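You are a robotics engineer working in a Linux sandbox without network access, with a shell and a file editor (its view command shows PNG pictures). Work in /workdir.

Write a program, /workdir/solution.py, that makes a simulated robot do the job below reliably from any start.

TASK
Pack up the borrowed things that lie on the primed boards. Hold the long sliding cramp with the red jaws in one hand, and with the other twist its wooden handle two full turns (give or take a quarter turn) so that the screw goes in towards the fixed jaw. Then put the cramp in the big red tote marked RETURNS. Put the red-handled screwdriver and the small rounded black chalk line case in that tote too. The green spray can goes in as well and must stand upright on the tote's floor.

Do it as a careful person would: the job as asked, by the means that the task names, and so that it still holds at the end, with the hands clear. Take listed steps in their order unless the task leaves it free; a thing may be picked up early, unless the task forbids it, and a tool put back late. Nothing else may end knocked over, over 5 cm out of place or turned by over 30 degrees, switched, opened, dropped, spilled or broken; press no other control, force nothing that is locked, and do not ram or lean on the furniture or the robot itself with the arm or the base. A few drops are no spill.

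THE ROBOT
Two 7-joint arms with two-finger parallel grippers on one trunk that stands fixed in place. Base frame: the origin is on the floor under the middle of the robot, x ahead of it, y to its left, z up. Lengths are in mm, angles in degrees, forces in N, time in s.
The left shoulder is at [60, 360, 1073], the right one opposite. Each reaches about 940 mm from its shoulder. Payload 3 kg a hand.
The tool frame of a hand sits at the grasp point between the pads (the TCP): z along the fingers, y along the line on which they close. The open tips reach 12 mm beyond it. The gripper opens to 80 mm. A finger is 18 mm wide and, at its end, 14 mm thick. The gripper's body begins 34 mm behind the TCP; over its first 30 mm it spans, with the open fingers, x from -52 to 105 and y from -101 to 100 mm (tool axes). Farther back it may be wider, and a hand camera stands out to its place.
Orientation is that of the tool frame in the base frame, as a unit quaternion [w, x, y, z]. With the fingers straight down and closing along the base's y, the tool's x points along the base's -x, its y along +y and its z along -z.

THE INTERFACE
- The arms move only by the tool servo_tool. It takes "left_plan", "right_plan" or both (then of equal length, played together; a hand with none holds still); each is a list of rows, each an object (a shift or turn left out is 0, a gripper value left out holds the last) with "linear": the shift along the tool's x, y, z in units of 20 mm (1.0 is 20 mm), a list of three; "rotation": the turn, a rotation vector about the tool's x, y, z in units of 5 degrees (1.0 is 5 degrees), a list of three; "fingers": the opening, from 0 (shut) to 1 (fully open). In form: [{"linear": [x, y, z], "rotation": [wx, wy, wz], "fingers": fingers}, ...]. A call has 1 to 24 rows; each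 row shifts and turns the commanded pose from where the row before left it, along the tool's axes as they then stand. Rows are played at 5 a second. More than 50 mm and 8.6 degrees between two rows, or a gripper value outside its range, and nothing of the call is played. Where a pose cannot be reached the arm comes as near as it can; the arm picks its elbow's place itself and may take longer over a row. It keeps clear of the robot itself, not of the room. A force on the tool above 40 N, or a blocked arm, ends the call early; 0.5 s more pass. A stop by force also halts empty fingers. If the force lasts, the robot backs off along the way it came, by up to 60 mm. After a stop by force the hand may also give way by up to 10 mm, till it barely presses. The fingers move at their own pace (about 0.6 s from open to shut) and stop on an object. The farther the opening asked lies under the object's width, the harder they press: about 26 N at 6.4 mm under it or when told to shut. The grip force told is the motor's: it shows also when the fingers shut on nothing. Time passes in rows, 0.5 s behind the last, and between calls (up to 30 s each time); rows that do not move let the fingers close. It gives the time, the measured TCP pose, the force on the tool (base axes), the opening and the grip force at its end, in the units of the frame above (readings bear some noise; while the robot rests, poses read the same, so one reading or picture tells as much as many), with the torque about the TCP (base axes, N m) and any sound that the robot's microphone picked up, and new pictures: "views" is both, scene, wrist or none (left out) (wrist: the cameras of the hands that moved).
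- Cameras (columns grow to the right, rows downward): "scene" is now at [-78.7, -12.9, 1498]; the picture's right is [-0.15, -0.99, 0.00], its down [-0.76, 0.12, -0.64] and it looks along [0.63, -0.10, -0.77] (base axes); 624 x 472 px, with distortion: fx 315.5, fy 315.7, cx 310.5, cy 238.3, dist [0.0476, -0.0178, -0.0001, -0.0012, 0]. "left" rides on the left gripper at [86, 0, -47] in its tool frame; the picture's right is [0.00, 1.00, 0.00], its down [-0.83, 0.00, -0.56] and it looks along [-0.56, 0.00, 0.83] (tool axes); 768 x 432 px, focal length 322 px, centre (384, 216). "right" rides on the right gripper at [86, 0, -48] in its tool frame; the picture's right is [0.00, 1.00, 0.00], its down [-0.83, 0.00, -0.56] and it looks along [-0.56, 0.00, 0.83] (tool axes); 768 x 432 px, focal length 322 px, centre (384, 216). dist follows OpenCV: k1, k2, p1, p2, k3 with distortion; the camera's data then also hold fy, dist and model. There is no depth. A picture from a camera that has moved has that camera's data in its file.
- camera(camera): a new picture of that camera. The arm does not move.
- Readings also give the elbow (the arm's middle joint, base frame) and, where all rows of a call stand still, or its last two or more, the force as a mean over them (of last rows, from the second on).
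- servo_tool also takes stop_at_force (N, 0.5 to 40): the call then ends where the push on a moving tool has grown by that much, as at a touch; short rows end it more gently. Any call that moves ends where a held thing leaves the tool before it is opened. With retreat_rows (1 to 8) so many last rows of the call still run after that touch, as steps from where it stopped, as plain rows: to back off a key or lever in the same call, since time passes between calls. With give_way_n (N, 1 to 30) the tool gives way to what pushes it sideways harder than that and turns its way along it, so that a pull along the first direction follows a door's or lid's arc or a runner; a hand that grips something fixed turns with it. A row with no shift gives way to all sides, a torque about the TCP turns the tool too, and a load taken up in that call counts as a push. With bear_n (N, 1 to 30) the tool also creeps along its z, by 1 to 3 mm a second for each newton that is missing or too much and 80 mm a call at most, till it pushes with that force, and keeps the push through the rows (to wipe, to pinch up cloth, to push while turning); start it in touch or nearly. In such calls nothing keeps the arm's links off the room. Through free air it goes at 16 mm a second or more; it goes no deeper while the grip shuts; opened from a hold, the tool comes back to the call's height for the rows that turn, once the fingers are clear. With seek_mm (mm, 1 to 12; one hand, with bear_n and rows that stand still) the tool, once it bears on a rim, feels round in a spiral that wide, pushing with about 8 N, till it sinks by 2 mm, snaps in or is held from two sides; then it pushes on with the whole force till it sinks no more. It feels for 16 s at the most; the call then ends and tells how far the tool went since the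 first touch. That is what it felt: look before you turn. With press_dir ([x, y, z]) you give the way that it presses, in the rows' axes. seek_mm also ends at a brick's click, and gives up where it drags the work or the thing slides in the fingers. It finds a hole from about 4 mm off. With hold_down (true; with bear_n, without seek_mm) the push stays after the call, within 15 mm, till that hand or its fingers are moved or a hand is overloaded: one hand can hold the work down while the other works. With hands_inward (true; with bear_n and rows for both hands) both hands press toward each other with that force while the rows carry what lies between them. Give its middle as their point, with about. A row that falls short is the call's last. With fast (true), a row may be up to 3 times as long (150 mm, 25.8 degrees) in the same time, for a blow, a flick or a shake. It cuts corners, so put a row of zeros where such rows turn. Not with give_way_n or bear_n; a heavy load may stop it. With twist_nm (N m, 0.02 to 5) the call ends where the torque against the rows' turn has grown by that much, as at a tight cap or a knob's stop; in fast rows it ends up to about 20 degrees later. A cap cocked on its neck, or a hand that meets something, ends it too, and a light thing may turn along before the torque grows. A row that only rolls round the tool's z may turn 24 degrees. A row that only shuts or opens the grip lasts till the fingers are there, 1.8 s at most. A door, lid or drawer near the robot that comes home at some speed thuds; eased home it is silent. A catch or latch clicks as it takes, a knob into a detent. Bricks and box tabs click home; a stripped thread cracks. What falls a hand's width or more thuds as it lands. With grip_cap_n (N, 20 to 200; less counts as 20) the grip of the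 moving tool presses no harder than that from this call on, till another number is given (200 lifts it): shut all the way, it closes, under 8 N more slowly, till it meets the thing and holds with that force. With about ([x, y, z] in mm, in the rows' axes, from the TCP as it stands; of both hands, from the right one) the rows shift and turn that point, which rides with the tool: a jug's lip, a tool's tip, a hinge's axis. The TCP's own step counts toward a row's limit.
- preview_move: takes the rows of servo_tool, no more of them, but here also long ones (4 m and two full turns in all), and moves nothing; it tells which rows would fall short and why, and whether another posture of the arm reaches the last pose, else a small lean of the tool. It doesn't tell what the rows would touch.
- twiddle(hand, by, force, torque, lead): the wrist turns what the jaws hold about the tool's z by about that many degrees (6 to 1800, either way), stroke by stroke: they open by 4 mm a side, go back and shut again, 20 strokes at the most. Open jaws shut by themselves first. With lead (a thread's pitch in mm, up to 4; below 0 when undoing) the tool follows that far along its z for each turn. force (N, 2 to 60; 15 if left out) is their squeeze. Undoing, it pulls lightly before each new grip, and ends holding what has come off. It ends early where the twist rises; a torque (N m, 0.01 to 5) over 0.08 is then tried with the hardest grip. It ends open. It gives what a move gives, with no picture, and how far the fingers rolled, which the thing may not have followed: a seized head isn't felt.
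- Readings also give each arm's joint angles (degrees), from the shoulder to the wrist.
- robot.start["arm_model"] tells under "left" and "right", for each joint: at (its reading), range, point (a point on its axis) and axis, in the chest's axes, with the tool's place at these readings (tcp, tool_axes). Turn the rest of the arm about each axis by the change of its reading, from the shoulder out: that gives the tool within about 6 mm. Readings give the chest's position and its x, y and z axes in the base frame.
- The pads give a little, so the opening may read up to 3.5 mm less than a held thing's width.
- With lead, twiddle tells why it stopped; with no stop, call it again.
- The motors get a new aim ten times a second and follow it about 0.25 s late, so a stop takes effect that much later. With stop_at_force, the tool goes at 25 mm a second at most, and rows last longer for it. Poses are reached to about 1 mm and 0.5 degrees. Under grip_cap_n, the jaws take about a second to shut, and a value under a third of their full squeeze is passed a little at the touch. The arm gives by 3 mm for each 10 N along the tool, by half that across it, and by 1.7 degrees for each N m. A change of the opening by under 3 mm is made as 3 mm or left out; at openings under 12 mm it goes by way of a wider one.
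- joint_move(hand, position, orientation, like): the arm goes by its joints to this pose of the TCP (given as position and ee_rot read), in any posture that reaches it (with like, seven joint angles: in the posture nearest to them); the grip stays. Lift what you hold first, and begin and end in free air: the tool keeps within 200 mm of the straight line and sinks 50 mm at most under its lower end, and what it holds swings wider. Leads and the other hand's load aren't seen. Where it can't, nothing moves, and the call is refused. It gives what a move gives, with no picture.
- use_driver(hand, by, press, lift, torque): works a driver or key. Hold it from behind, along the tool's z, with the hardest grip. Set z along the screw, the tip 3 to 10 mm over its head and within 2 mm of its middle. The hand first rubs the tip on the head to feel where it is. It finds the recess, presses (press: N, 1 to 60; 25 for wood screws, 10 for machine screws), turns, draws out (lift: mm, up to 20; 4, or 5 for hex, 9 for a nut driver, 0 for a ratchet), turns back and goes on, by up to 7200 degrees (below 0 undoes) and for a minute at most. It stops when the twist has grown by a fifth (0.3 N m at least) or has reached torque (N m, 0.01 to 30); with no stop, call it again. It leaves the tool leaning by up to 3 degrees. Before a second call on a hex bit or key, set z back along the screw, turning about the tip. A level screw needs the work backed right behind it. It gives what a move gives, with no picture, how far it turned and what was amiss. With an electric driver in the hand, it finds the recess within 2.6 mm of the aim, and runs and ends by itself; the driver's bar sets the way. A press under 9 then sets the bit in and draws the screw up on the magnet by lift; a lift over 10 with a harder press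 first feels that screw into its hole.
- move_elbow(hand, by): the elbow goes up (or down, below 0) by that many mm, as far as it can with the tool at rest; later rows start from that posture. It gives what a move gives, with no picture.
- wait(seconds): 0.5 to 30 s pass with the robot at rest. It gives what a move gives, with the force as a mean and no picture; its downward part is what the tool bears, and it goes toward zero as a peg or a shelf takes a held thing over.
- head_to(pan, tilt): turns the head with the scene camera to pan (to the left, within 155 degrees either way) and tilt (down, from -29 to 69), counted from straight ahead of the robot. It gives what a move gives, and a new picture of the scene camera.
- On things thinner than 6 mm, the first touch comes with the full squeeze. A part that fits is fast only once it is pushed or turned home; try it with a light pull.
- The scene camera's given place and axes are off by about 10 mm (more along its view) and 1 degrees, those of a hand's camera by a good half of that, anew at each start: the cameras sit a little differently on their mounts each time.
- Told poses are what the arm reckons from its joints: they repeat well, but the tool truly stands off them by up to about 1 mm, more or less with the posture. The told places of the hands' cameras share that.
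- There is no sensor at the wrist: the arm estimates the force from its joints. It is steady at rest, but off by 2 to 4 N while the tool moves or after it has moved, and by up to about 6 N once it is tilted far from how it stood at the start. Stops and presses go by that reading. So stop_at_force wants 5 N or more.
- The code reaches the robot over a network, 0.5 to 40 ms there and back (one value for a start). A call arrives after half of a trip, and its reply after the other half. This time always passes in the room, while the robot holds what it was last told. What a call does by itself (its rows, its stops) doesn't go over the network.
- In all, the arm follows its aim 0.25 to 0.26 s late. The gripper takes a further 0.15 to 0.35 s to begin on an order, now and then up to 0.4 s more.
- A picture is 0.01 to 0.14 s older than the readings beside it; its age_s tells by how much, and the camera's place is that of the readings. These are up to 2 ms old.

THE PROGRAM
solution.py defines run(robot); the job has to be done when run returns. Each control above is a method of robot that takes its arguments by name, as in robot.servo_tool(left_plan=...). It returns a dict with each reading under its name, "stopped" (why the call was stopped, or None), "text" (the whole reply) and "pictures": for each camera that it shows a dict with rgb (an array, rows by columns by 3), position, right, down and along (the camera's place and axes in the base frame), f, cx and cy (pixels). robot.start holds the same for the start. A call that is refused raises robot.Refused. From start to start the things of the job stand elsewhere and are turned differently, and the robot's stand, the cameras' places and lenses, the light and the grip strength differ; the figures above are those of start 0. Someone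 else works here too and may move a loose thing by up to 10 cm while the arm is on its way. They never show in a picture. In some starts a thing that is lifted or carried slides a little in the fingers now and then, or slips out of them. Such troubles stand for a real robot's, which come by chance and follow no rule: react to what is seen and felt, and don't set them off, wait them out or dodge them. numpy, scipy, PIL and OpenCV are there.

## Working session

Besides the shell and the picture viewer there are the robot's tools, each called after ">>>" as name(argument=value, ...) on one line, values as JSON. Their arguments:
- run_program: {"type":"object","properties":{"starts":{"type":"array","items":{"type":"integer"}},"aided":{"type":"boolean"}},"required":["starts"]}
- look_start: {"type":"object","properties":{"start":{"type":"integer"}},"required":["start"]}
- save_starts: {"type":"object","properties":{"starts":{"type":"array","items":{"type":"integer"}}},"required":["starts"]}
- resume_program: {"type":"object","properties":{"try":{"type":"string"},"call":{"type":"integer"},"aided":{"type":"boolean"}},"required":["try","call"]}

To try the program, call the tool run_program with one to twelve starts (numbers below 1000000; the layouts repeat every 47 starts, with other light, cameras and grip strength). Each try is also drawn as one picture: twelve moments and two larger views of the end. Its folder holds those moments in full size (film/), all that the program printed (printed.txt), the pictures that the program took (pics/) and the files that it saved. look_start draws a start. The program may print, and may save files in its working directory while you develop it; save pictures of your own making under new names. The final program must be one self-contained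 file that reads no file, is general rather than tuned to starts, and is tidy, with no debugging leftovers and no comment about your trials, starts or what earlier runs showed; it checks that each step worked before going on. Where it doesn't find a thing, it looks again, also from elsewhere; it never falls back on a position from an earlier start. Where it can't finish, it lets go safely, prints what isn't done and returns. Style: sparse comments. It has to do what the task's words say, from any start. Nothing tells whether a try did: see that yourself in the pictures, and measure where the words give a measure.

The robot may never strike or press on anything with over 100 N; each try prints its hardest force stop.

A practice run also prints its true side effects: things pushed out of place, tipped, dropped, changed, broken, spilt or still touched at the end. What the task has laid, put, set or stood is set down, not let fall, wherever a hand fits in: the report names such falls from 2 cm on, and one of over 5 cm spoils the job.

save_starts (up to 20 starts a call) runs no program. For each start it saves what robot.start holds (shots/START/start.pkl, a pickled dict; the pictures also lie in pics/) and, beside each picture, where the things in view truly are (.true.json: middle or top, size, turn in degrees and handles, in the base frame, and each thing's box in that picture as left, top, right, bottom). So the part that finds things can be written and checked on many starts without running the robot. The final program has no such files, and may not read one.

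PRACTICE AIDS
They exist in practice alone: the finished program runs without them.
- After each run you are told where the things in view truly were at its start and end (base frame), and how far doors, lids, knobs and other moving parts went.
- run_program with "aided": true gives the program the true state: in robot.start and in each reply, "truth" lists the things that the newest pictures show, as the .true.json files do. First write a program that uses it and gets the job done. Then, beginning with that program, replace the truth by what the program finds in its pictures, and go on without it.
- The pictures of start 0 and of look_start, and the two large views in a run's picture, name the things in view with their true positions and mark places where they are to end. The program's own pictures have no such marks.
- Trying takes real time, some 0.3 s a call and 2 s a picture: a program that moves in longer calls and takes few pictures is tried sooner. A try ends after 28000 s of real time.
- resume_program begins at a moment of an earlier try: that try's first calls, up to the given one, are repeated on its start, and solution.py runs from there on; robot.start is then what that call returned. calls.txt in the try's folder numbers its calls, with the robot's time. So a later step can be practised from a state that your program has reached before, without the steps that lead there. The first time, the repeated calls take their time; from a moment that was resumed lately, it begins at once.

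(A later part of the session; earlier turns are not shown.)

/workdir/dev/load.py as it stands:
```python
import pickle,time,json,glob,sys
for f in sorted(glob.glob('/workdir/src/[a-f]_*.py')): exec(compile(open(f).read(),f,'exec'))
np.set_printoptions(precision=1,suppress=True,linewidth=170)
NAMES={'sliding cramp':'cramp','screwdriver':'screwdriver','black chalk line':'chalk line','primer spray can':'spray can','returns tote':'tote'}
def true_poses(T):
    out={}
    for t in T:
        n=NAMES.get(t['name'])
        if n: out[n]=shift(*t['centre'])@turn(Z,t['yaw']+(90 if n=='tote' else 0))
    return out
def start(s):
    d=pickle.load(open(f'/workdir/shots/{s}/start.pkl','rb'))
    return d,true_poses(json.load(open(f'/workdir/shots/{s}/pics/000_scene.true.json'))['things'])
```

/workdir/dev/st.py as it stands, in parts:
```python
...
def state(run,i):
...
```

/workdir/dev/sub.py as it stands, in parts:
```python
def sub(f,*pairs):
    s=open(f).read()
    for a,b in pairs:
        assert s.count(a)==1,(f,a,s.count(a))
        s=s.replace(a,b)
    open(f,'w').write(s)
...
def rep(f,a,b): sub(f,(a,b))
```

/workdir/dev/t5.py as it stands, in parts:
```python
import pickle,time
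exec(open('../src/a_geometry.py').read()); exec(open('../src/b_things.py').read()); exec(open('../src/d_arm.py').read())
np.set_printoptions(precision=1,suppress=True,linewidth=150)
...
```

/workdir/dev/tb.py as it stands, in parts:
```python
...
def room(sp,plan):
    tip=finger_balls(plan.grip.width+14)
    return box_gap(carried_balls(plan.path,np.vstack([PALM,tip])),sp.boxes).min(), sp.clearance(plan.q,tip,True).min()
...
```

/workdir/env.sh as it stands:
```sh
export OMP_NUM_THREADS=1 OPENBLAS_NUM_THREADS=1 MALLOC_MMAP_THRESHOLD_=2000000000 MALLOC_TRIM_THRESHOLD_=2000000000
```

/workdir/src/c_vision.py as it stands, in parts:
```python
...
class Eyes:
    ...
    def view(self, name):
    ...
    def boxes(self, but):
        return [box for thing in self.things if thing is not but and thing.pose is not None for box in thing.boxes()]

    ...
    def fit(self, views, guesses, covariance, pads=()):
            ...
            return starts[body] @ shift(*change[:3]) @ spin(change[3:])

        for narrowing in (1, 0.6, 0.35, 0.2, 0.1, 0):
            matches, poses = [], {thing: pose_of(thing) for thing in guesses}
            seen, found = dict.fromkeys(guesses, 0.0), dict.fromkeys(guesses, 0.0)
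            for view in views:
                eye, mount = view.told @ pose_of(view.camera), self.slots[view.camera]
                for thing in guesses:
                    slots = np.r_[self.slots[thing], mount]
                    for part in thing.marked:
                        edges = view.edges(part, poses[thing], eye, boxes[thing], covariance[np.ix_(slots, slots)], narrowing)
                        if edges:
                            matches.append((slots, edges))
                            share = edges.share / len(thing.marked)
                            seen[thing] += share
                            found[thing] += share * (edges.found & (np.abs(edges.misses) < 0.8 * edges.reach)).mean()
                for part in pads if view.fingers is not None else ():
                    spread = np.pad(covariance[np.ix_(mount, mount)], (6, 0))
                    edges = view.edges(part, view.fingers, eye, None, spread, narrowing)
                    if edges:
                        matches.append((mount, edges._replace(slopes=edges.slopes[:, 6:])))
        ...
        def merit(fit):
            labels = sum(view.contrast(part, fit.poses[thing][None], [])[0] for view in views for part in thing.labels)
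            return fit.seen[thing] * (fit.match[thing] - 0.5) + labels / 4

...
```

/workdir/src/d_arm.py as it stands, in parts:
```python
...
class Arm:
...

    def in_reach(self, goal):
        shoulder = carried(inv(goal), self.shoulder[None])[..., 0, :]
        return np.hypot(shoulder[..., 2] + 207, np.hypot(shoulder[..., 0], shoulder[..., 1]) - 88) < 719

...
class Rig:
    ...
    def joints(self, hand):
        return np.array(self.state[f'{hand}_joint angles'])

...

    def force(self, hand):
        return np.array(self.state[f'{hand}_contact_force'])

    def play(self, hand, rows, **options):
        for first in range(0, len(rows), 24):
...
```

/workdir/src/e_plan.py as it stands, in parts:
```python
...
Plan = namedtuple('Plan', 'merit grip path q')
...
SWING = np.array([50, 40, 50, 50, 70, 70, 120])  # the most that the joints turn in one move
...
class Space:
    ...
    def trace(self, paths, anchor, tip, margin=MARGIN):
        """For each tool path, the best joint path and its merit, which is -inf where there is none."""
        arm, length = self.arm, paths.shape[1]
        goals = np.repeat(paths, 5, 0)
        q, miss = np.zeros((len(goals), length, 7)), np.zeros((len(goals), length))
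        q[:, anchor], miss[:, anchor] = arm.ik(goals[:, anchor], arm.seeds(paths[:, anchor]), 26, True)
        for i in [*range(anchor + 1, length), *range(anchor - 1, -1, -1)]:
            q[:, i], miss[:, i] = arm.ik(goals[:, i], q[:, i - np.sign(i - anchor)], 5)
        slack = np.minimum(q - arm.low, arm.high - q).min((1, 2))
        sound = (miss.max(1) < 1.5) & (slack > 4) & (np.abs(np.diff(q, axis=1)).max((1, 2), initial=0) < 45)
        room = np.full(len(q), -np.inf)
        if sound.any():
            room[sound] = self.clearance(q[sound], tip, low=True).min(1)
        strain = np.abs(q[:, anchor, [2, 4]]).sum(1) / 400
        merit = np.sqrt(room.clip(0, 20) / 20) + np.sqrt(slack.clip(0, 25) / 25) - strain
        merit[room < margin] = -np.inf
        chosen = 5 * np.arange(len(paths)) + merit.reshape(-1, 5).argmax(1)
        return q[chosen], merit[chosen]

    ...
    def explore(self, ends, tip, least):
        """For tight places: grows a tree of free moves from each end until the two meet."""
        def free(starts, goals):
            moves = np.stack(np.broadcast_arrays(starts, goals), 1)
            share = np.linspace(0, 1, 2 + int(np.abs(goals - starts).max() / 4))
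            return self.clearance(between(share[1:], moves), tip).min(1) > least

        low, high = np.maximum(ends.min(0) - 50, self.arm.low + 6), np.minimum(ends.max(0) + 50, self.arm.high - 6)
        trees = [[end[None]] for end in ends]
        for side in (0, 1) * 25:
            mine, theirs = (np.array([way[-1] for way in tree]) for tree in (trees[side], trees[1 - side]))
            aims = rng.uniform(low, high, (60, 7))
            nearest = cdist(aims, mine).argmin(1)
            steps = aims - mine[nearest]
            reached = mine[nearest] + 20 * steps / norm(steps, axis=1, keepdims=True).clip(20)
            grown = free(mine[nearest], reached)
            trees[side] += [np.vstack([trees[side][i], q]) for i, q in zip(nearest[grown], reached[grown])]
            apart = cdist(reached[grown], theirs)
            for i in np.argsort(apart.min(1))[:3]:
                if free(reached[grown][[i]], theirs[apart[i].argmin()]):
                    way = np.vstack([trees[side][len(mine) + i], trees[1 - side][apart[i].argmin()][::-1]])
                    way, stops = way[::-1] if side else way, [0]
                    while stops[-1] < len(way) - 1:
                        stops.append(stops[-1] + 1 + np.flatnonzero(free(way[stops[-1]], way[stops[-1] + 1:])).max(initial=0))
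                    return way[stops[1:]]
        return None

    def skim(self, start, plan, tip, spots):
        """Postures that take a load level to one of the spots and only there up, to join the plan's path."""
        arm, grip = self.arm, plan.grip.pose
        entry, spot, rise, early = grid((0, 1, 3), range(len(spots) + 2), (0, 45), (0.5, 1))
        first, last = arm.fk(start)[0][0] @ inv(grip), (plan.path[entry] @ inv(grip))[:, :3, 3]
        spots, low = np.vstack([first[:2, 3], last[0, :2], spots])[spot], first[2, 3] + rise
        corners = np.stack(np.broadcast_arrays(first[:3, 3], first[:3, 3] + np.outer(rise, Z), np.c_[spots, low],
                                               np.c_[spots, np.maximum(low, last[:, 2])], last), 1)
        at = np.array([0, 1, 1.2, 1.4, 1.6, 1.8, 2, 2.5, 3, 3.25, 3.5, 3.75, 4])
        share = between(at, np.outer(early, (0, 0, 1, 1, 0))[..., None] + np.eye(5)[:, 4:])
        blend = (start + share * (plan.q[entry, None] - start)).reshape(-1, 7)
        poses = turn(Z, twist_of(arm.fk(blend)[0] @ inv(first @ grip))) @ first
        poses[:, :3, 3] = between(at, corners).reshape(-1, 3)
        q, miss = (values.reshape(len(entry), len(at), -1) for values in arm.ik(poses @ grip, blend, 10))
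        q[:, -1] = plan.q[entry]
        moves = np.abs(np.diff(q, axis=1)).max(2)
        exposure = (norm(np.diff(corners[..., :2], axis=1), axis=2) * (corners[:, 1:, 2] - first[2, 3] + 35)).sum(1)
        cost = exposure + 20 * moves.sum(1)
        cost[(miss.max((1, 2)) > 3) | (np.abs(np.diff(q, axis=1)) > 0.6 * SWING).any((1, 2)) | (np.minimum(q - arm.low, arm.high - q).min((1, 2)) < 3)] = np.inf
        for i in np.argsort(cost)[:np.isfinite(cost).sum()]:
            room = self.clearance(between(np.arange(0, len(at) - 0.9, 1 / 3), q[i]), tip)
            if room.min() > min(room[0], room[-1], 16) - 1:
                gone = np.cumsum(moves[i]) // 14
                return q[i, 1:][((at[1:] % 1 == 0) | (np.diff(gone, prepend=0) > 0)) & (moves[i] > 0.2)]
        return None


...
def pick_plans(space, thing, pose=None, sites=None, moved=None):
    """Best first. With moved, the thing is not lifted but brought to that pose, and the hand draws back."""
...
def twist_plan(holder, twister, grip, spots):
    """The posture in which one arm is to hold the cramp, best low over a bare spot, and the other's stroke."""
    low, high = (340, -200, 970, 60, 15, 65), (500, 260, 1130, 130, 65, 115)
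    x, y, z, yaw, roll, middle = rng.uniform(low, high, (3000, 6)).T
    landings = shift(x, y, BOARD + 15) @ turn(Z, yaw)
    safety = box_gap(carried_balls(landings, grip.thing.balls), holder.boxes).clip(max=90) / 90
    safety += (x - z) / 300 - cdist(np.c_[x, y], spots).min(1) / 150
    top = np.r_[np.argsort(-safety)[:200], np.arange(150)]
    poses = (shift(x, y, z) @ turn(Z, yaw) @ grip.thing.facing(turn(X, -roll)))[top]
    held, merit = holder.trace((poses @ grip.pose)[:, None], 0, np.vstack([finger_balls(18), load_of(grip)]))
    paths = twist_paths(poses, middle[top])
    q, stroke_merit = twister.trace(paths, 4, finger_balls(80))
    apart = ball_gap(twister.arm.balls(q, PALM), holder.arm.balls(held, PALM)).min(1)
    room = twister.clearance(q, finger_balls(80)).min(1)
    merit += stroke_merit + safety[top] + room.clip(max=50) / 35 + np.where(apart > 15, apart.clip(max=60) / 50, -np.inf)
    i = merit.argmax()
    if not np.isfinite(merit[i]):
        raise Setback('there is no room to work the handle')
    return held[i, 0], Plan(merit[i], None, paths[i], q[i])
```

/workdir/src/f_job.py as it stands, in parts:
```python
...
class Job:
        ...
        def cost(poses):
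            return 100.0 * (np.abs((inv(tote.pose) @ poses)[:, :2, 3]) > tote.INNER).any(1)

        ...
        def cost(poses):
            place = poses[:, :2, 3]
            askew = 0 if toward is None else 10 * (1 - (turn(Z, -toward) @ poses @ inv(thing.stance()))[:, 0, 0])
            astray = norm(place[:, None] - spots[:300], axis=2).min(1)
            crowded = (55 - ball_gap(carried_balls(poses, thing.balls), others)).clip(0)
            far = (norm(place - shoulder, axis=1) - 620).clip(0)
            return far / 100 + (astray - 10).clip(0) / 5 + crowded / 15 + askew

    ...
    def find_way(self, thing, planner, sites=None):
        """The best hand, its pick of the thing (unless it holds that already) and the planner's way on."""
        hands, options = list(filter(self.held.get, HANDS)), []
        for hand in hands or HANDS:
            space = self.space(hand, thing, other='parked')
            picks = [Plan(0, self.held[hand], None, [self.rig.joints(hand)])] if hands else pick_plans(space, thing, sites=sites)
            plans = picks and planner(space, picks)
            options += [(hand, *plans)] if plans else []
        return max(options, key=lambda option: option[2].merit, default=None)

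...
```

```bash
cd /workdir && cat dev/wrap.py dev/sub.py; sed -n 1,30p dev/m2.py
```

```text
import pickle,time
NAMES={'sliding cramp':'cramp','screwdriver':'screwdriver','black chalk line':'chalk line','primer spray can':'spray can','returns tote':'tote'}
TEXT=[]; _print=print
def print(*a): TEXT.append(' '.join(map(str,a)))
LOG=[]; J={'tag':'','truth':{}}
def fmt(e,d=0): return '['+' '.join(f'{v:.{d}f}' for v in e)+']'
def now(): return f"{J['job'].rig.state['t']:.0f}"
_view=Eyes.view
def view(self,name):
    v=_view(self,name); st=self.rig.state; j=J['job']
    T=st.get('truth') or []; T=T['things'] if isinstance(T,dict) else T
    for t in T:
        if t['name']!='tote': J['truth'][NAMES.get(t['name'],t['name'])]=t
    pic=dict(st['pictures'][name]); pic['rgb']=cv2.imencode('.png',np.ascontiguousarray(pic['rgb']))[1]
    LOG.append(dict(cam=name,tag=J['tag'],state={**{k:x for k,x in st.items() if k not in('arm_model','pictures')},'pictures':{name:pic}},
        held={h:g and (g.thing.name,g.pose) for h,g in j.held.items()},poses={t.name:t.pose for t in self.things},packed=[t.name for t in j.packed],
        cams={n:(c.pose,c.white) for n,c in self.cameras.items()},cov=self.covariance.copy()))
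    return v
Eyes.view=view
def terr(t):
    x=J['truth'].get(t.name)
    if t.pose is None: return 'NONE'
    return fmt(t.pose[:3,3]-x['centre'])+(f"t{x['tilt']}" if x['tilt'] else '') if x else ''
_follow=Eyes.follow
def follow(self,thing,views,*a):
    b=thing.pose; F=[]; fit=self.fit; self.fit=lambda *x:(F.append(fit(*x)),F[-1])[1]
    r=_follow(self,thing,views,*a); del self.fit; F=[f for f in F if f.poses[thing] is thing.pose]+F; d=inv(b)@thing.pose
    if thing.name!='tote' or not r: print(f"   #{len(LOG)-1} {thing.name[:5]} {'' if r else 'UNSEEN '}s{F[0].seen[thing]:.1f} m{F[0].match[thing]:.2f} d{fmt(np.r_[d[:3,3],rotation_of(d)])} e{terr(thing)}")
    return r
Eyes.follow=follow
_call=Rig.call
def call(self,control,**a):
    try: r=_call(self,control,**a)
    except Setback as s: print(now(),str(s)[:70]); raise
    if r and 'as much as was asked' not in r: print(now(),control,str(r)[:100])
    elif r: print('   touch',fmt(self.tool('left' if 'left_plan' in a else 'right')[:3,3]))
    if control=='joint_move':
        e=np.abs(self.joints(a['hand'])-a['like']).max()
        if e>25: print(now(),'posture off',round(e),fmt(a['like']),fmt(self.joints(a['hand'])))
    return r
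Rig.call=call
def _w(n):
    f=getattr(Job,n)
    def g(self,*a):
        J['tag']=n
        if n=='close_on': print(now(),'pick',a[0],a[1].grip.thing.name,f'{a[1].merit:.1f}',fmt(a[1].path[3,:3,2],1))
        elif n=='put': print(now(),'put',a[0],f'{a[1].merit:.1f}',fmt(a[1].path[-1,:3,3]))
        elif n in('twist','lay_cramp','stand_can_up','make_room','rake','topple_cramp','set_cramp_down'): print(now(),n)
        r=f(self,*a)
        if n=='survey': print(now(),'survey',*[terr(t) for t in self.lying()])
        if n=='twist' and self.held['right']: print('   turned',round(self.turned),J['truth'].get('sliding cramp handle',{}).get('now'),'grip',fmt(self.held['right'].pose[:3,3]))
        return r
    setattr(Job,n,g)
for _n in ('close_on','put','twist','lay_cramp','survey','release','measure_cramp','stand_can_up','make_room','rake','topple_cramp','set_cramp_down'): _w(_n)
def run(robot):
    J['job']=Job(robot); t0=time.time()
    try: J['job'].run()
    finally:
        print(now(),'end; real',round(time.time()-t0),'cpu',round(time.process_time()))
        open('log.txt','w').write('\n'.join(TEXT)+'\n'); _print(sum(t.startswith('Setb') for t in TEXT),'setbacks',*[t for t in TEXT if t.startswith('Not')])
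        pickle.dump((robot.start['arm_model'],LOG),open('log.pkl','wb'))
def sub(f,*pairs):
    s=open(f).read()
    for a,b in pairs:
        assert s.count(a)==1,(f,a,s.count(a))
        s=s.replace(a,b)
    open(f,'w').write(s)
def between(f,a,b,new):
    s=open(f).read(); assert s.count(a)==1,(a,s.count(a)); i=s.index(a); k=s.index(b,i) if b else len(s)
    open(f,'w').write(s[:i]+new+s[k:])
def rep(f,a,b): sub(f,(a,b))
exec(open('/workdir/dev/load.py').read()); exec(open('/workdir/dev/mock.py').read())
import io,contextlib
OUT=[]
def _w(n):
    f=getattr(Job,n)
    def g(self,*a):
        if n=='close_on': OUT.append(f"{a[0][0].upper()}:{a[1].grip.thing.name[:3]}{np.degrees(np.arccos(min(1,-a[1].path[3,2,2]))):.0f}")
        else: OUT.append(n.upper())
        return f(self,*a)
    setattr(Job,n,g)
for n in ('close_on','stand_can_up','rake'): _w(n)
_sk=Space.skim
def sk(self,start,plan,tip,spots):
    r=_sk(self,start,plan,tip,spots)
    if r is None: OUT.append(f'(noskim {(plan.q[0]-start).round().astype(int)})')
    else:
        P=self.arm.fk(np.vstack([start,r]))[0][:,:3,3]; d=norm(np.diff(P[:,:2],axis=0),axis=1); hi=P[1:,2]>P[0,2]+60
        OUT.append(f'({len(r)}:{d[~hi].sum():.0f}+{d[hi].sum():.0f})')
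    return r
Space.skim=sk
for arg in sys.argv[1:]:
    s,*mods=arg.split(':'); s=int(s); m=Mock(s)
    for mod in mods:
        if mod=='flip': m.T['cramp']=m.T['cramp']@turn(X,180)
        elif mod[0]=='c': m.T['cramp']=shift(*map(float,mod[1:].split(',')[:2]),823)@turn(Z,float(mod.split(',')[2]))
        elif mod[0]=='l': m.T['spray can']=shift(*m.T['spray can'][:2,3],840)@turn(Z,float(mod[1:]))@turn(Y,90)
        elif mod[0]=='k': m.T['chalk line'][:2,3]=list(map(float,mod[1:].split(',')))
    true_eyes(m); OUT.clear(); t0=time.time(); b=io.StringIO()
    with contextlib.redirect_stdout(b): j=Job(m); j.run()
    print(arg,*OUT,m.T['spray can'][:2,3].round(),f'miss{m.worst:.0f}' if m.worst else '',f'{time.time()-t0:.0f}s',*dict.fromkeys(b.getvalue().split('\n')),flush=True)
```

```bash
cd /workdir && . ./env.sh && python - <<'E'
exec(open('dev/sub.py').read())
rep('src/c_vision.py',"""                    slots = np.r_[self.slots[thing], mount]
                    for part in thing.marked:
                        edges = view.edges(part, poses[thing], eye, boxes[thing], covariance[np.ix_(slots, slots)], narrowing)
""","""                    slots = np.r_[self.slots[thing], mount]
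                    spread = covariance[np.ix_(slots, slots)]
                    for part in thing.marked:
                        edges = view.edges(part, poses[thing], eye, boxes[thing], spread, narrowing)
""")
rep('src/e_plan.py',"""                        stops.append(stops[-1] + 1 + np.flatnonzero(free(way[stops[-1]], way[stops[-1] + 1:])).max(initial=0))
""","""                        in_sight = np.flatnonzero(free(way[stops[-1]], way[stops[-1] + 1:]))
                        stops.append(stops[-1] + 1 + in_sight.max(initial=0))
""")
rep('src/e_plan.py',"""        cost[(miss.max((1, 2)) > 3) | (np.abs(np.diff(q, axis=1)) > 0.6 * SWING).any((1, 2)) | (np.minimum(q - arm.low, arm.high - q).min((1, 2)) < 3)] = np.inf
""","""        jumpy = (np.abs(np.diff(q, axis=1)) > 0.6 * SWING).any((1, 2))
        cost[jumpy | (miss.max((1, 2)) > 3) | (arm.slack(q) < 3)] = np.inf
""")
rep('src/e_plan.py',"""        slack = np.minimum(q - arm.low, arm.high - q).min((1, 2))
""","""        slack = arm.slack(q)
""")
rep('src/d_arm.py',"""    def in_reach(self, goal):
""","""    def slack(self, paths):
        \"\"\"How near each joint path comes to a limit.\"\"\"
        return np.minimum(paths - self.low, self.high - paths).min((1, 2))

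    def in_reach(self, goal):
""")
rep('src/e_plan.py',"""    merit += stroke_merit + safety[top] + room.clip(max=50) / 35 + np.where(apart > 15, apart.clip(max=60) / 50, -np.inf)
""","""    merit += stroke_merit + safety[top] + room.clip(max=50) / 35 + apart.clip(max=60) / 50
    merit[apart <= 15] = -np.inf
""")
rep('src/f_job.py',"""            picks = [Plan(0, self.held[hand], None, [self.rig.joints(hand)])] if hands else pick_plans(space, thing, sites=sites)
""","""            picks = ([Plan(0, self.held[hand], None, [self.rig.joints(hand)])] if hands
                     else pick_plans(space, thing, sites=sites))
""")
rep('src/d_arm.py',"""    def force(self, hand):
        return np.array(self.state[f'{hand}_contact_force'])

""","")
E
./mk.sh; awk 'length>120' solution.py; (python dev/m2.py 8 13 3:l40 > /tmp/a.txt 2>&1 & python dev/m2.py 20 5:k990,98 31 > /tmp/b.txt 2>&1; wait); cat /tmp/a.txt /tmp/b.txt
```

```text
1899 solution.py
8 L:cra0 R:cra10 L:scr30 (6:259+0) R:scr0 (9:97+473) R:cha15 (9:74+337) R:spr35 (noskim [-14 -28  10  13  -5  31  19]) [ 668. -163.]  83s 
13 L:cra15 R:cra28 R:scr15 (10:52+401) L:cha30 (5:382+0) R:cha30 (noskim [-70 -13  46  10 -23  47  16]) L:spr50 (8:128+391) [ 778. -171.]  53s 
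3:l40 L:cra42 R:cra10 L:spr12 (6:351+0) R:scr15 (noskim [-33 -23   0   4   1  48 121]) R:cha15 (8:28+351) STAND_CAN_UP L:spr20 R:spr20 (6:0+306) [ 603. -137.]  72s 
20 RAKE L:cha40 (7:334+0) RAKE L:cra35 (6:461+0) L:cra15 R:cra20 (5:286+0) L:cra30 L:cra0 R:cra0 R:scr0 (7:59+444) R:cha15 (5:0+299) R:spr35 (8:98+313) [ 637. -181.]  125s Setback: the fingers did not get hold of the cramp. 
5:k990,98 RAKE L:cra20 (6:376+0) L:cra20 L:cra20 (3:32+0) L:cra0 L:cra0 R:cra0 R:scr0 (8:62+438) L:cha15 (9:335+0) R:cha0 (8:101+298) L:spr35 (9:108+370) [ 665. -182.]  119s Setback: the fingers did not get hold of the cramp. 
31 R:cra0 (9:146+0) L:cra30 L:cra15 R:cra10 L:scr15 (noskim [ 55  23 -35 -62  34  27  11]) L:cha15 (8:84+344) L:spr50 (7:177+411) [ 711. -205.]  62s Setback: the fingers did not get hold of the cramp. 
```

>>> run_program(starts=[210,211,212,213,214,215,216,217,218,219,220,221])

```text
start 210: the program ran to its end; ended at 509 s after 232 calls; force stops 0; side effects: none; picture: runs/034_start210/film.png
truly, at the start (base frame, mm): sliding cramp middle [400.0, 171.0, 821.0], turned -90.0 degrees; sliding cramp handle middle [372.0, 40.0, 826.0], turned to 0.0 degrees (shut 0.0, open 2880.0); returns tote middle [680.0, -210.0, 912.0], turned -90.0 degrees; screwdriver middle [619.0, 274.0, 824.0], turned -31.0 degrees; black chalk line middle [629.0, 83.0, 834.0], turned 162.0 degrees; primer spray can middle [896.0, 164.0, 902.0], turned -106.0 degrees; tote top [680.0, -210.0, 816.0], turned -90.0 degrees
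truly, at the end (base frame, mm): sliding cramp middle [662.0, -212.0, 870.0], turned -144.0 degrees; sliding cramp handle middle [546.0, -260.0, 896.0], turned to 720.2 degrees (shut 0.0, open 2880.0); returns tote middle [679.0, -212.0, 912.0], turned -90.0 degrees; screwdriver middle [724.0, -263.0, 828.0], turned -160.0 degrees; black chalk line middle [684.0, -137.0, 838.0], turned 110.0 degrees; primer spray can middle [599.0, -147.0, 906.0], turned -97.0 degrees; tote top [679.0, -212.0, 816.0], turned -90.0 degrees
truly, parts that move: sliding cramp handle turns from 0 (shut) to 2880 (open) degrees: 0 at the start, 0 to 720.2 on the way, 720.2 at the end; sliding cramp jaw slides from 0 (shut) to 205 (open) mm: -0 at the start, -0 to 1.4 on the way, 1.4 at the end; sliding cramp pad slides from 0 (shut) to 16 (open) mm: 0 at the start, 0 to 4 on the way, 4 at the end

start 211: the program ran to its end; ended at 586 s after 278 calls; force stops 0; side effects: none; picture: runs/034_start211/film.png
truly, at the start (base frame, mm): sliding cramp middle [571.0, 135.0, 823.0], turned -19.0 degrees; sliding cramp handle middle [685.0, 66.0, 823.0], turned to 0.0 degrees (shut 0.0, open 2880.0); returns tote middle [680.0, -210.0, 912.0], turned -90.0 degrees; screwdriver middle [607.0, 299.0, 825.0], turned -5.0 degrees; black chalk line middle [875.0, 127.0, 834.0], turned -124.0 degrees; primer spray can middle [839.0, 231.0, 902.0], turned -38.0 degrees; tote top [680.0, -210.0, 816.0], turned -90.0 degrees
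truly, at the end (base frame, mm): sliding cramp middle [669.0, -218.0, 870.0], turned -145.0 degrees; sliding cramp handle middle [553.0, -266.0, 896.0], turned to 709.5 degrees (shut 0.0, open 2880.0); returns tote middle [687.0, -218.0, 912.0], turned -90.0 degrees; screwdriver middle [728.0, -279.0, 828.0], turned -149.0 degrees; black chalk line middle [695.0, -136.0, 838.0], turned -74.0 degrees; primer spray can middle [645.0, -158.0, 906.0], turned -80.0 degrees; tote top [687.0, -218.0, 816.0], turned -90.0 degrees
truly, parts that move: sliding cramp handle turns from 0 (shut) to 2880 (open) degrees: 0 at the start, 0 to 709.5 on the way, 709.5 at the end; sliding cramp pad slides from 0 (shut) to 16 (open) mm: 0 at the start, 0 to 3.9 on the way, 3.9 at the end; sliding cramp jaw slides from 0 (shut) to 205 (open) mm: 0 at the start, 0 to 1.4 on the way, 1.4 at the end

start 212: the program ran to its end; ended at 618 s after 279 calls; force stops 0; side effects: none; picture: runs/034_start212/film.png
truly, at the start (base frame, mm): sliding cramp middle [400.0, 171.0, 821.0], turned -90.0 degrees; sliding cramp handle middle [372.0, 41.0, 826.0], turned to 0.0 degrees (shut 0.0, open 2880.0); returns tote middle [680.0, -210.0, 912.0], turned -90.0 degrees; screwdriver middle [582.0, 55.0, 825.0], turned -163.0 degrees; black chalk line middle [872.0, 108.0, 834.0], turned -17.0 degrees; primer spray can middle [771.0, 160.0, 902.0], turned -143.0 degrees; tote top [680.0, -210.0, 816.0], turned -90.0 degrees
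truly, at the end (base frame, mm): sliding cramp middle [664.0, -210.0, 870.0], turned -144.0 degrees; sliding cramp handle middle [549.0, -259.0, 896.0], turned to 719.4 degrees (shut 0.0, open 2880.0); returns tote middle [682.0, -210.0, 912.0], turned -90.0 degrees; screwdriver middle [732.0, -269.0, 828.0], turned -158.0 degrees; black chalk line middle [733.0, -118.0, 838.0], turned 32.0 degrees; primer spray can middle [638.0, -134.0, 906.0], turned -117.0 degrees
truly, parts that move: sliding cramp handle turns from 0 (shut) to 2880 (open) degrees: 0 at the start, 0 to 719.4 on the way, 719.4 at the end; sliding cramp jaw slides from 0 (shut) to 205 (open) mm: -0 at the start, -0 to 1.6 on the way, 1.6 at the end; sliding cramp pad slides from 0 (shut) to 16 (open) mm: 0 at the start, 0 to 4 on the way, 4 at the end
Setback: the chalk line is no longer where it was.

start 213: the program ran to its end; ended at 510 s after 239 calls; force stops 0; side effects: none; picture: runs/034_start213/film.png
truly, at the start (base frame, mm): sliding cramp middle [450.0, 121.0, 821.0], turned -90.0 degrees; sliding cramp handle middle [422.0, -10.0, 826.0], turned to 0.0 degrees (shut 0.0, open 2880.0); returns tote middle [730.0, -260.0, 912.0], turned -90.0 degrees; screwdriver middle [582.0, 192.0, 824.0], turned -74.0 degrees; black chalk line middle [819.0, 142.0, 834.0], turned 157.0 degrees; primer spray can middle [680.0, 23.0, 902.0], turned 119.0 degrees; tote top [730.0, -260.0, 816.0], turned -90.0 degrees
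truly, at the end (base frame, mm): sliding cramp middle [749.0, -258.0, 870.0], turned 36.0 degrees; sliding cramp handle middle [864.0, -210.0, 896.0], turned to 721.6 degrees (shut 0.0, open 2880.0); returns tote middle [731.0, -259.0, 912.0], turned -90.0 degrees; screwdriver middle [741.0, -266.0, 867.0], turned 79.0 degrees; black chalk line middle [628.0, -179.0, 838.0], turned -42.0 degrees; primer spray can middle [805.0, -332.0, 906.0], turned 112.0 degrees; tote top [731.0, -259.0, 816.0], turned -90.0 degrees
truly, parts that move: sliding cramp handle turns from 0 (shut) to 2880 (open) degrees: 0 at the start, 0 to 721.6 on the way, 721.6 at the end; sliding cramp jaw slides from 0 (shut) to 205 (open) mm: -0 at the start, -0 to 1.3 on the way, 1.3 at the end; sliding cramp pad slides from 0 (shut) to 16 (open) mm: 0 at the start, 0 to 4 on the way, 4 at the end

start 214: the program ran to its end; ended at 556 s after 262 calls; force stops 0; side effects: none; picture: runs/034_start214/film.png
truly, at the start (base frame, mm): sliding cramp middle [361.0, 166.0, 821.0], turned -90.0 degrees; sliding cramp handle middle [332.0, 36.0, 826.0], turned to 0.0 degrees (shut 0.0, open 2880.0); returns tote middle [680.0, -210.0, 912.0], turned -90.0 degrees; screwdriver middle [576.0, 79.0, 825.0], turned -177.0 degrees; black chalk line middle [819.0, 84.0, 834.0], turned 10.0 degrees; primer spray can middle [805.0, 282.0, 902.0], turned 143.0 degrees; tote top [680.0, -210.0, 816.0], turned -90.0 degrees
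truly, at the end (base frame, mm): sliding cramp middle [663.0, -211.0, 872.0], turned -145.0 degrees; sliding cramp handle middle [547.0, -259.0, 899.0], turned to 725.0 degrees (shut 0.0, open 2880.0); returns tote middle [680.0, -211.0, 912.0], turned -90.0 degrees; screwdriver middle [723.0, -276.0, 828.0], turned -157.0 degrees; black chalk line middle [703.0, -135.0, 838.0], turned 106.0 degrees; primer spray can middle [643.0, -151.0, 906.0], turned 93.0 degrees; tote top [680.0, -211.0, 816.0], turned -90.0 degrees
truly, parts that move: sliding cramp handle turns from 0 (shut) to 2880 (open) degrees: 0 at the start, 0 to 725 on the way, 725 at the end; sliding cramp pad slides from 0 (shut) to 16 (open) mm: 0 at the start, 0 to 4 on the way, 4 at the end; sliding cramp jaw slides from 0 (shut) to 205 (open) mm: -0 at the start, -0 to 1.4 on the way, 1.4 at the end
Setback: the chalk line is no longer where it was.

start 215: the program ran to its end; ended at 533 s after 255 calls; force stops 0; side effects: none; picture: runs/034_start215/film.png
truly, at the start (base frame, mm): sliding cramp middle [366.0, -124.0, 823.0], turned -56.0 degrees; sliding cramp handle middle [415.0, -248.0, 823.0], turned to 0.0 degrees (shut 0.0, open 2880.0); returns tote middle [680.0, -510.0, 912.0], turned -90.0 degrees; screwdriver middle [561.0, -123.0, 825.0], turned -88.0 degrees; black chalk line middle [637.0, -120.0, 834.0], turned 135.0 degrees; primer spray can middle [966.0, -222.0, 902.0], turned -150.0 degrees; tote top [680.0, -510.0, 816.0], turned -90.0 degrees
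truly, at the end (base frame, mm): sliding cramp middle [660.0, -512.0, 870.0], turned -144.0 degrees; sliding cramp handle middle [545.0, -562.0, 897.0], turned to 718.7 degrees (shut 0.0, open 2880.0); returns tote middle [678.0, -512.0, 912.0], turned -90.0 degrees; screwdriver middle [725.0, -576.0, 828.0], turned -153.0 degrees; black chalk line middle [689.0, -440.0, 838.0], turned -112.0 degrees; primer spray can middle [611.0, -419.0, 906.0], turned -64.0 degrees; tote top [678.0, -512.0, 816.0], turned -90.0 degrees
truly, parts that move: sliding cramp handle turns from 0 (shut) to 2880 (open) degrees: 0 at the start, 0 to 718.7 on the way, 718.7 at the end; sliding cramp jaw slides from 0 (shut) to 205 (open) mm: 0 at the start, 0 to 1.3 on the way, 1.3 at the end; sliding cramp pad slides from 0 (shut) to 16 (open) mm: 0 at the start, 0 to 4 on the way, 4 at the end
Setback: the chalk line is no longer where it was.

start 216: the program ran to its end; ended at 569 s after 281 calls; force stops 0; side effects: none; picture: runs/034_start216/film.png
truly, at the start (base frame, mm): sliding cramp middle [400.0, 371.0, 821.0], turned -90.0 degrees; sliding cramp handle middle [372.0, 240.0, 826.0], turned to 0.0 degrees (shut 0.0, open 2880.0); returns tote middle [680.0, -10.0, 912.0], turned -90.0 degrees; screwdriver middle [607.0, 420.0, 825.0], turned 14.0 degrees; black chalk line middle [627.0, 336.0, 834.0], turned -11.0 degrees; primer spray can middle [950.0, 270.0, 902.0], turned 31.0 degrees; tote top [680.0, -10.0, 816.0], turned -90.0 degrees
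truly, at the end (base frame, mm): sliding cramp middle [699.0, -10.0, 870.0], turned 36.0 degrees; sliding cramp handle middle [815.0, 39.0, 896.0], turned to 718.5 degrees (shut 0.0, open 2880.0); returns tote middle [681.0, -10.0, 912.0], turned -90.0 degrees; screwdriver middle [620.0, -11.0, 860.0], turned -77.0 degrees; black chalk line middle [745.0, -67.0, 838.0], turned 123.0 degrees; primer spray can middle [693.0, -118.0, 906.0], turned -54.0 degrees; tote top [681.0, -10.0, 816.0], turned -90.0 degrees
truly, parts that move: sliding cramp handle turns from 0 (shut) to 2880 (open) degrees: 0 at the start, 0 to 718.5 on the way, 718.5 at the end; sliding cramp jaw slides from 0 (shut) to 205 (open) mm: -0 at the start, -0 to 1.5 on the way, 1.5 at the end; sliding cramp pad slides from 0 (shut) to 16 (open) mm: 0 at the start, 0 to 4 on the way, 4 at the end
Setback: the chalk line met something on its way down.

start 217: the program ran to its end; ended at 708 s after 317 calls; force stops 0; side effects: none; picture: runs/034_start217/film.png
truly, at the start (base frame, mm): sliding cramp middle [450.0, 171.0, 821.0], turned -90.0 degrees; sliding cramp handle middle [422.0, 40.0, 826.0], turned to 0.0 degrees (shut 0.0, open 2880.0); returns tote middle [730.0, -210.0, 912.0], turned -90.0 degrees; screwdriver middle [599.0, 160.0, 824.0], turned -60.0 degrees; black chalk line middle [941.0, 196.0, 834.0], turned -102.0 degrees; primer spray can middle [725.0, 154.0, 902.0], turned 53.0 degrees; tote top [730.0, -210.0, 816.0], turned -90.0 degrees
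truly, at the end (base frame, mm): sliding cramp middle [748.0, -207.0, 870.0], turned 35.0 degrees; sliding cramp handle middle [864.0, -160.0, 896.0], turned to 728.8 degrees (shut 0.0, open 2880.0); returns tote middle [730.0, -207.0, 912.0], turned -91.0 degrees; screwdriver middle [717.0, -222.0, 865.0], turned 105.0 degrees; black chalk line middle [811.0, -263.0, 838.0], turned 137.0 degrees; primer spray can middle [629.0, -170.0, 906.0], turned 8.0 degrees; tote top [730.0, -207.0, 816.0], turned -91.0 degrees
truly, parts that move: sliding cramp handle turns from 0 (shut) to 2880 (open) degrees: 0 at the start, 0 to 728.9 on the way, 728.8 at the end; sliding cramp jaw slides from 0 (shut) to 205 (open) mm: -0 at the start, -0 to 1.9 on the way, 1.9 at the end; sliding cramp pad slides from 0 (shut) to 16 (open) mm: 0 at the start, 0 to 4 on the way, 4 at the end
Setback: the cramp slipped out of the fingers.

start 218: the program ran to its end; ended at 593 s after 278 calls; force stops 0; side effects: none; picture: runs/034_start218/film.png
truly, at the start (base frame, mm): sliding cramp middle [406.0, 123.0, 823.0], turned 52.0 degrees; sliding cramp handle middle [508.0, 209.0, 823.0], turned to 0.0 degrees (shut 0.0, open 2880.0); returns tote middle [730.0, -260.0, 912.0], turned -90.0 degrees; screwdriver middle [722.0, 139.0, 825.0], turned 177.0 degrees; black chalk line middle [816.0, 23.0, 834.0], turned -128.0 degrees; primer spray can middle [803.0, 219.0, 902.0], turned -72.0 degrees; tote top [730.0, -260.0, 816.0], turned -90.0 degrees
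truly, at the end (base frame, mm): sliding cramp middle [750.0, -259.0, 870.0], turned 36.0 degrees; sliding cramp handle middle [866.0, -210.0, 896.0], turned to 728.5 degrees (shut 0.0, open 2880.0); returns tote middle [732.0, -259.0, 912.0], turned -90.0 degrees; screwdriver middle [676.0, -348.0, 838.0], turned -168.0 degrees; black chalk line middle [904.0, 15.0, 834.0], turned -129.0 degrees; primer spray can middle [678.0, -184.0, 906.0], turned -84.0 degrees; tote top [732.0, -259.0, 816.0], turned -90.0 degrees
truly, parts that move: sliding cramp handle turns from 0 (shut) to 2880 (open) degrees: 0 at the start, 0 to 728.5 on the way, 728.5 at the end; sliding cramp jaw slides from 0 (shut) to 205 (open) mm: 0 at the start, 0 to 1.3 on the way, 1.3 at the end; sliding cramp pad slides from 0 (shut) to 16 (open) mm: 0 at the start, 0 to 4 on the way, 4 at the end
Setback: the chalk line is not where it was expected.
Setback: there is no way to move the screwdriver.
Setback: there is no way to move the screwdriver.
Setback: there is no way to move the screwdriver.
Not done: the chalk line is not packed as asked.

start 219: the program ran to its end; ended at 606 s after 280 calls; force stops 0; side effects: none; picture: runs/034_start219/film.png
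truly, at the start (base frame, mm): sliding cramp middle [400.0, 271.0, 821.0], turned -90.0 degrees; sliding cramp handle middle [372.0, 141.0, 826.0], turned to 0.0 degrees (shut 0.0, open 2880.0); returns tote middle [680.0, -110.0, 912.0], turned -90.0 degrees; screwdriver middle [632.0, 353.0, 824.0], turned -29.0 degrees; black chalk line middle [824.0, 162.0, 834.0], turned -106.0 degrees; primer spray can middle [945.0, 270.0, 902.0], turned -53.0 degrees; tote top [680.0, -110.0, 816.0], turned -90.0 degrees
truly, at the end (base frame, mm): sliding cramp middle [701.0, -109.0, 870.0], turned 36.0 degrees; sliding cramp handle middle [817.0, -61.0, 896.0], turned to 721.9 degrees (shut 0.0, open 2880.0); returns tote middle [683.0, -109.0, 912.0], turned -90.0 degrees; screwdriver middle [649.0, -90.0, 868.0], turned -27.0 degrees; black chalk line middle [641.0, -191.0, 838.0], turned -78.0 degrees; primer spray can middle [668.0, -13.0, 906.0], turned -29.0 degrees; tote top [683.0, -109.0, 816.0], turned -90.0 degrees
truly, parts that move: sliding cramp handle turns from 0 (shut) to 2880 (open) degrees: 0 at the start, 0 to 722 on the way, 721.9 at the end; sliding cramp jaw slides from 0 (shut) to 205 (open) mm: -0 at the start, -0 to 1.3 on the way, 1.3 at the end; sliding cramp pad slides from 0 (shut) to 16 (open) mm: 0 at the start, 0 to 4 on the way, 4 at the end
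Setback: the fingers are not on the handle.
Setback: the chalk line is not where it was expected.

start 220: the program ran to its end; ended at 528 s after 244 calls; force stops 0; side effects: none; picture: runs/034_start220/film.png
truly, at the start (base frame, mm): sliding cramp middle [400.0, 171.0, 821.0], turned -90.0 degrees; sliding cramp handle middle [372.0, 40.0, 826.0], turned to 0.0 degrees (shut 0.0, open 2880.0); returns tote middle [680.0, -210.0, 912.0], turned -90.0 degrees; screwdriver middle [576.0, 176.0, 824.0], turned 90.0 degrees; black chalk line middle [625.0, 164.0, 834.0], turned 103.0 degrees; primer spray can middle [798.0, 206.0, 902.0], turned -167.0 degrees; tote top [680.0, -210.0, 816.0], turned -90.0 degrees
truly, at the end (base frame, mm): sliding cramp middle [665.0, -211.0, 873.0], turned -145.0 degrees; sliding cramp handle middle [549.0, -259.0, 901.0], turned to 712.2 degrees (shut 0.0, open 2880.0); returns tote middle [682.0, -210.0, 912.0], turned -90.0 degrees; screwdriver middle [711.0, -278.0, 828.0], turned -157.0 degrees; black chalk line middle [735.0, -129.0, 838.0], turned 113.0 degrees; primer spray can middle [627.0, -116.0, 906.0], turned -165.0 degrees; tote top [682.0, -210.0, 816.0], turned -90.0 degrees
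truly, parts that move: sliding cramp handle turns from 0 (shut) to 2880 (open) degrees: 0 at the start, 0 to 712.2 on the way, 712.2 at the end; sliding cramp jaw slides from 0 (shut) to 205 (open) mm: -0 at the start, -0 to 1.4 on the way, 1.4 at the end; sliding cramp pad slides from 0 (shut) to 16 (open) mm: 0 at the start, 0 to 4 on the way, 4 at the end
Setback: the spray can slipped out of the fingers.

start 221: the program ran to its end; ended at 1144 s after 522 calls; force stops 1, the hardest at 40 N; side effects: none; picture: runs/034_start221/film.png
truly, at the start (base frame, mm): sliding cramp middle [438.0, 44.0, 823.0], turned 8.0 degrees; sliding cramp handle middle [571.0, 35.0, 823.0], turned to 0.0 degrees (shut 0.0, open 2880.0); returns tote middle [680.0, -260.0, 912.0], turned -90.0 degrees; screwdriver middle [622.0, 198.0, 825.0], turned 177.0 degrees; black chalk line middle [826.0, 134.0, 834.0], turned -6.0 degrees; primer spray can middle [719.0, 27.0, 902.0], turned 150.0 degrees; tote top [680.0, -260.0, 816.0], turned -90.0 degrees
truly, at the end (base frame, mm): sliding cramp middle [699.0, -259.0, 870.0], turned 36.0 degrees; sliding cramp handle middle [815.0, -210.0, 896.0], turned to 723.6 degrees (shut 0.0, open 2880.0); returns tote middle [682.0, -259.0, 912.0], turned -90.0 degrees; screwdriver middle [706.0, -271.0, 866.0], turned 93.0 degrees; black chalk line middle [600.0, -187.0, 838.0], turned -47.0 degrees; primer spray can middle [640.0, -355.0, 906.0], turned 126.0 degrees; tote top [682.0, -259.0, 816.0], turned -90.0 degrees
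truly, parts that move: sliding cramp handle turns from 0 (shut) to 2880 (open) degrees: 0 at the start, 0 to 723.6 on the way, 723.6 at the end; sliding cramp pad slides from 0 (shut) to 16 (open) mm: 0 at the start, 0 to 4 on the way, 4 at the end; sliding cramp jaw slides from 0 (shut) to 205 (open) mm: 0 at the start, 0 to 1.9 on the way, 1.9 at the end
Setback: the fingers did not get hold of the cramp.
Setback: the fingers did not get hold of the cramp.
Setback: the fingers did not get hold of the cramp.
Setback: the cramp slipped out of the fingers.
Setback: the fingers did not get hold of the cramp.
Setback: the fingers did not get hold of the cramp.
Setback: the fingers did not get hold of the cramp.
Setback: the chalk line slipped out of the fingers.
Setback: the chalk line slipped out of the fingers.
```

View /workdir/runs/034_start218/film.png

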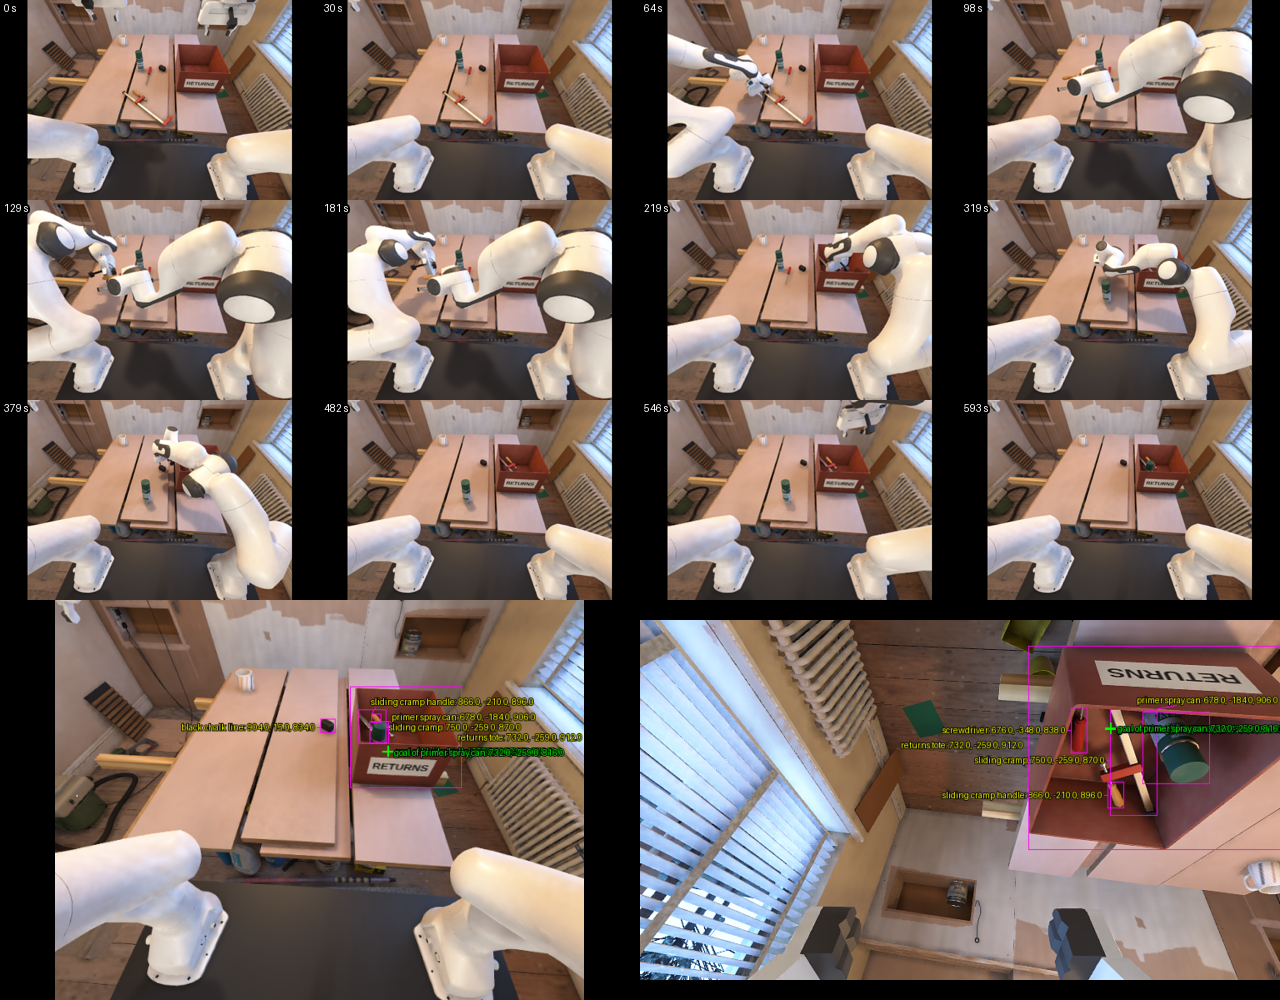

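```bash
cd /workdir && cp solution.py sol_034.py && cat runs/034_start218/printed.txt; ls runs/034_start218 runs/034_start218/pics | head -30; sed -n 1,12p runs/034_start218/calls.txt | cut -c1-200
```

```text
Setback: the chalk line is not where it was expected.
Setback: there is no way to move the screwdriver.
Setback: there is no way to move the screwdriver.
Setback: there is no way to move the screwdriver.
Not done: the chalk line is not packed as asked.
runs/034_start218:
calls.txt
film
film.png
pics
printed.txt
solution.py

runs/034_start218/pics:
000_left.json
000_left.png
000_right.json
000_right.png
000_scene.json
000_scene.png
001_scene.json
001_scene.png
002_right.json
002_right.png
003_left.json
003_left.png
008_right.json
008_right.png
012_right.json
012_right.png
018_left.json
018_left.png
022_left.json
022_left.png
026_scene.json
1 0.1 s camera
2 0.2 s camera
3 0.5 s camera
4 3.4 s joint_move
5 5.4 s joint_move
6 7.3 s joint_move
7 7.3 s camera
8 9.7 s joint_move
9 12.1 s joint_move
10 12.1 s camera
11 13.7 s joint_move
12 15.2 s joint_move
```

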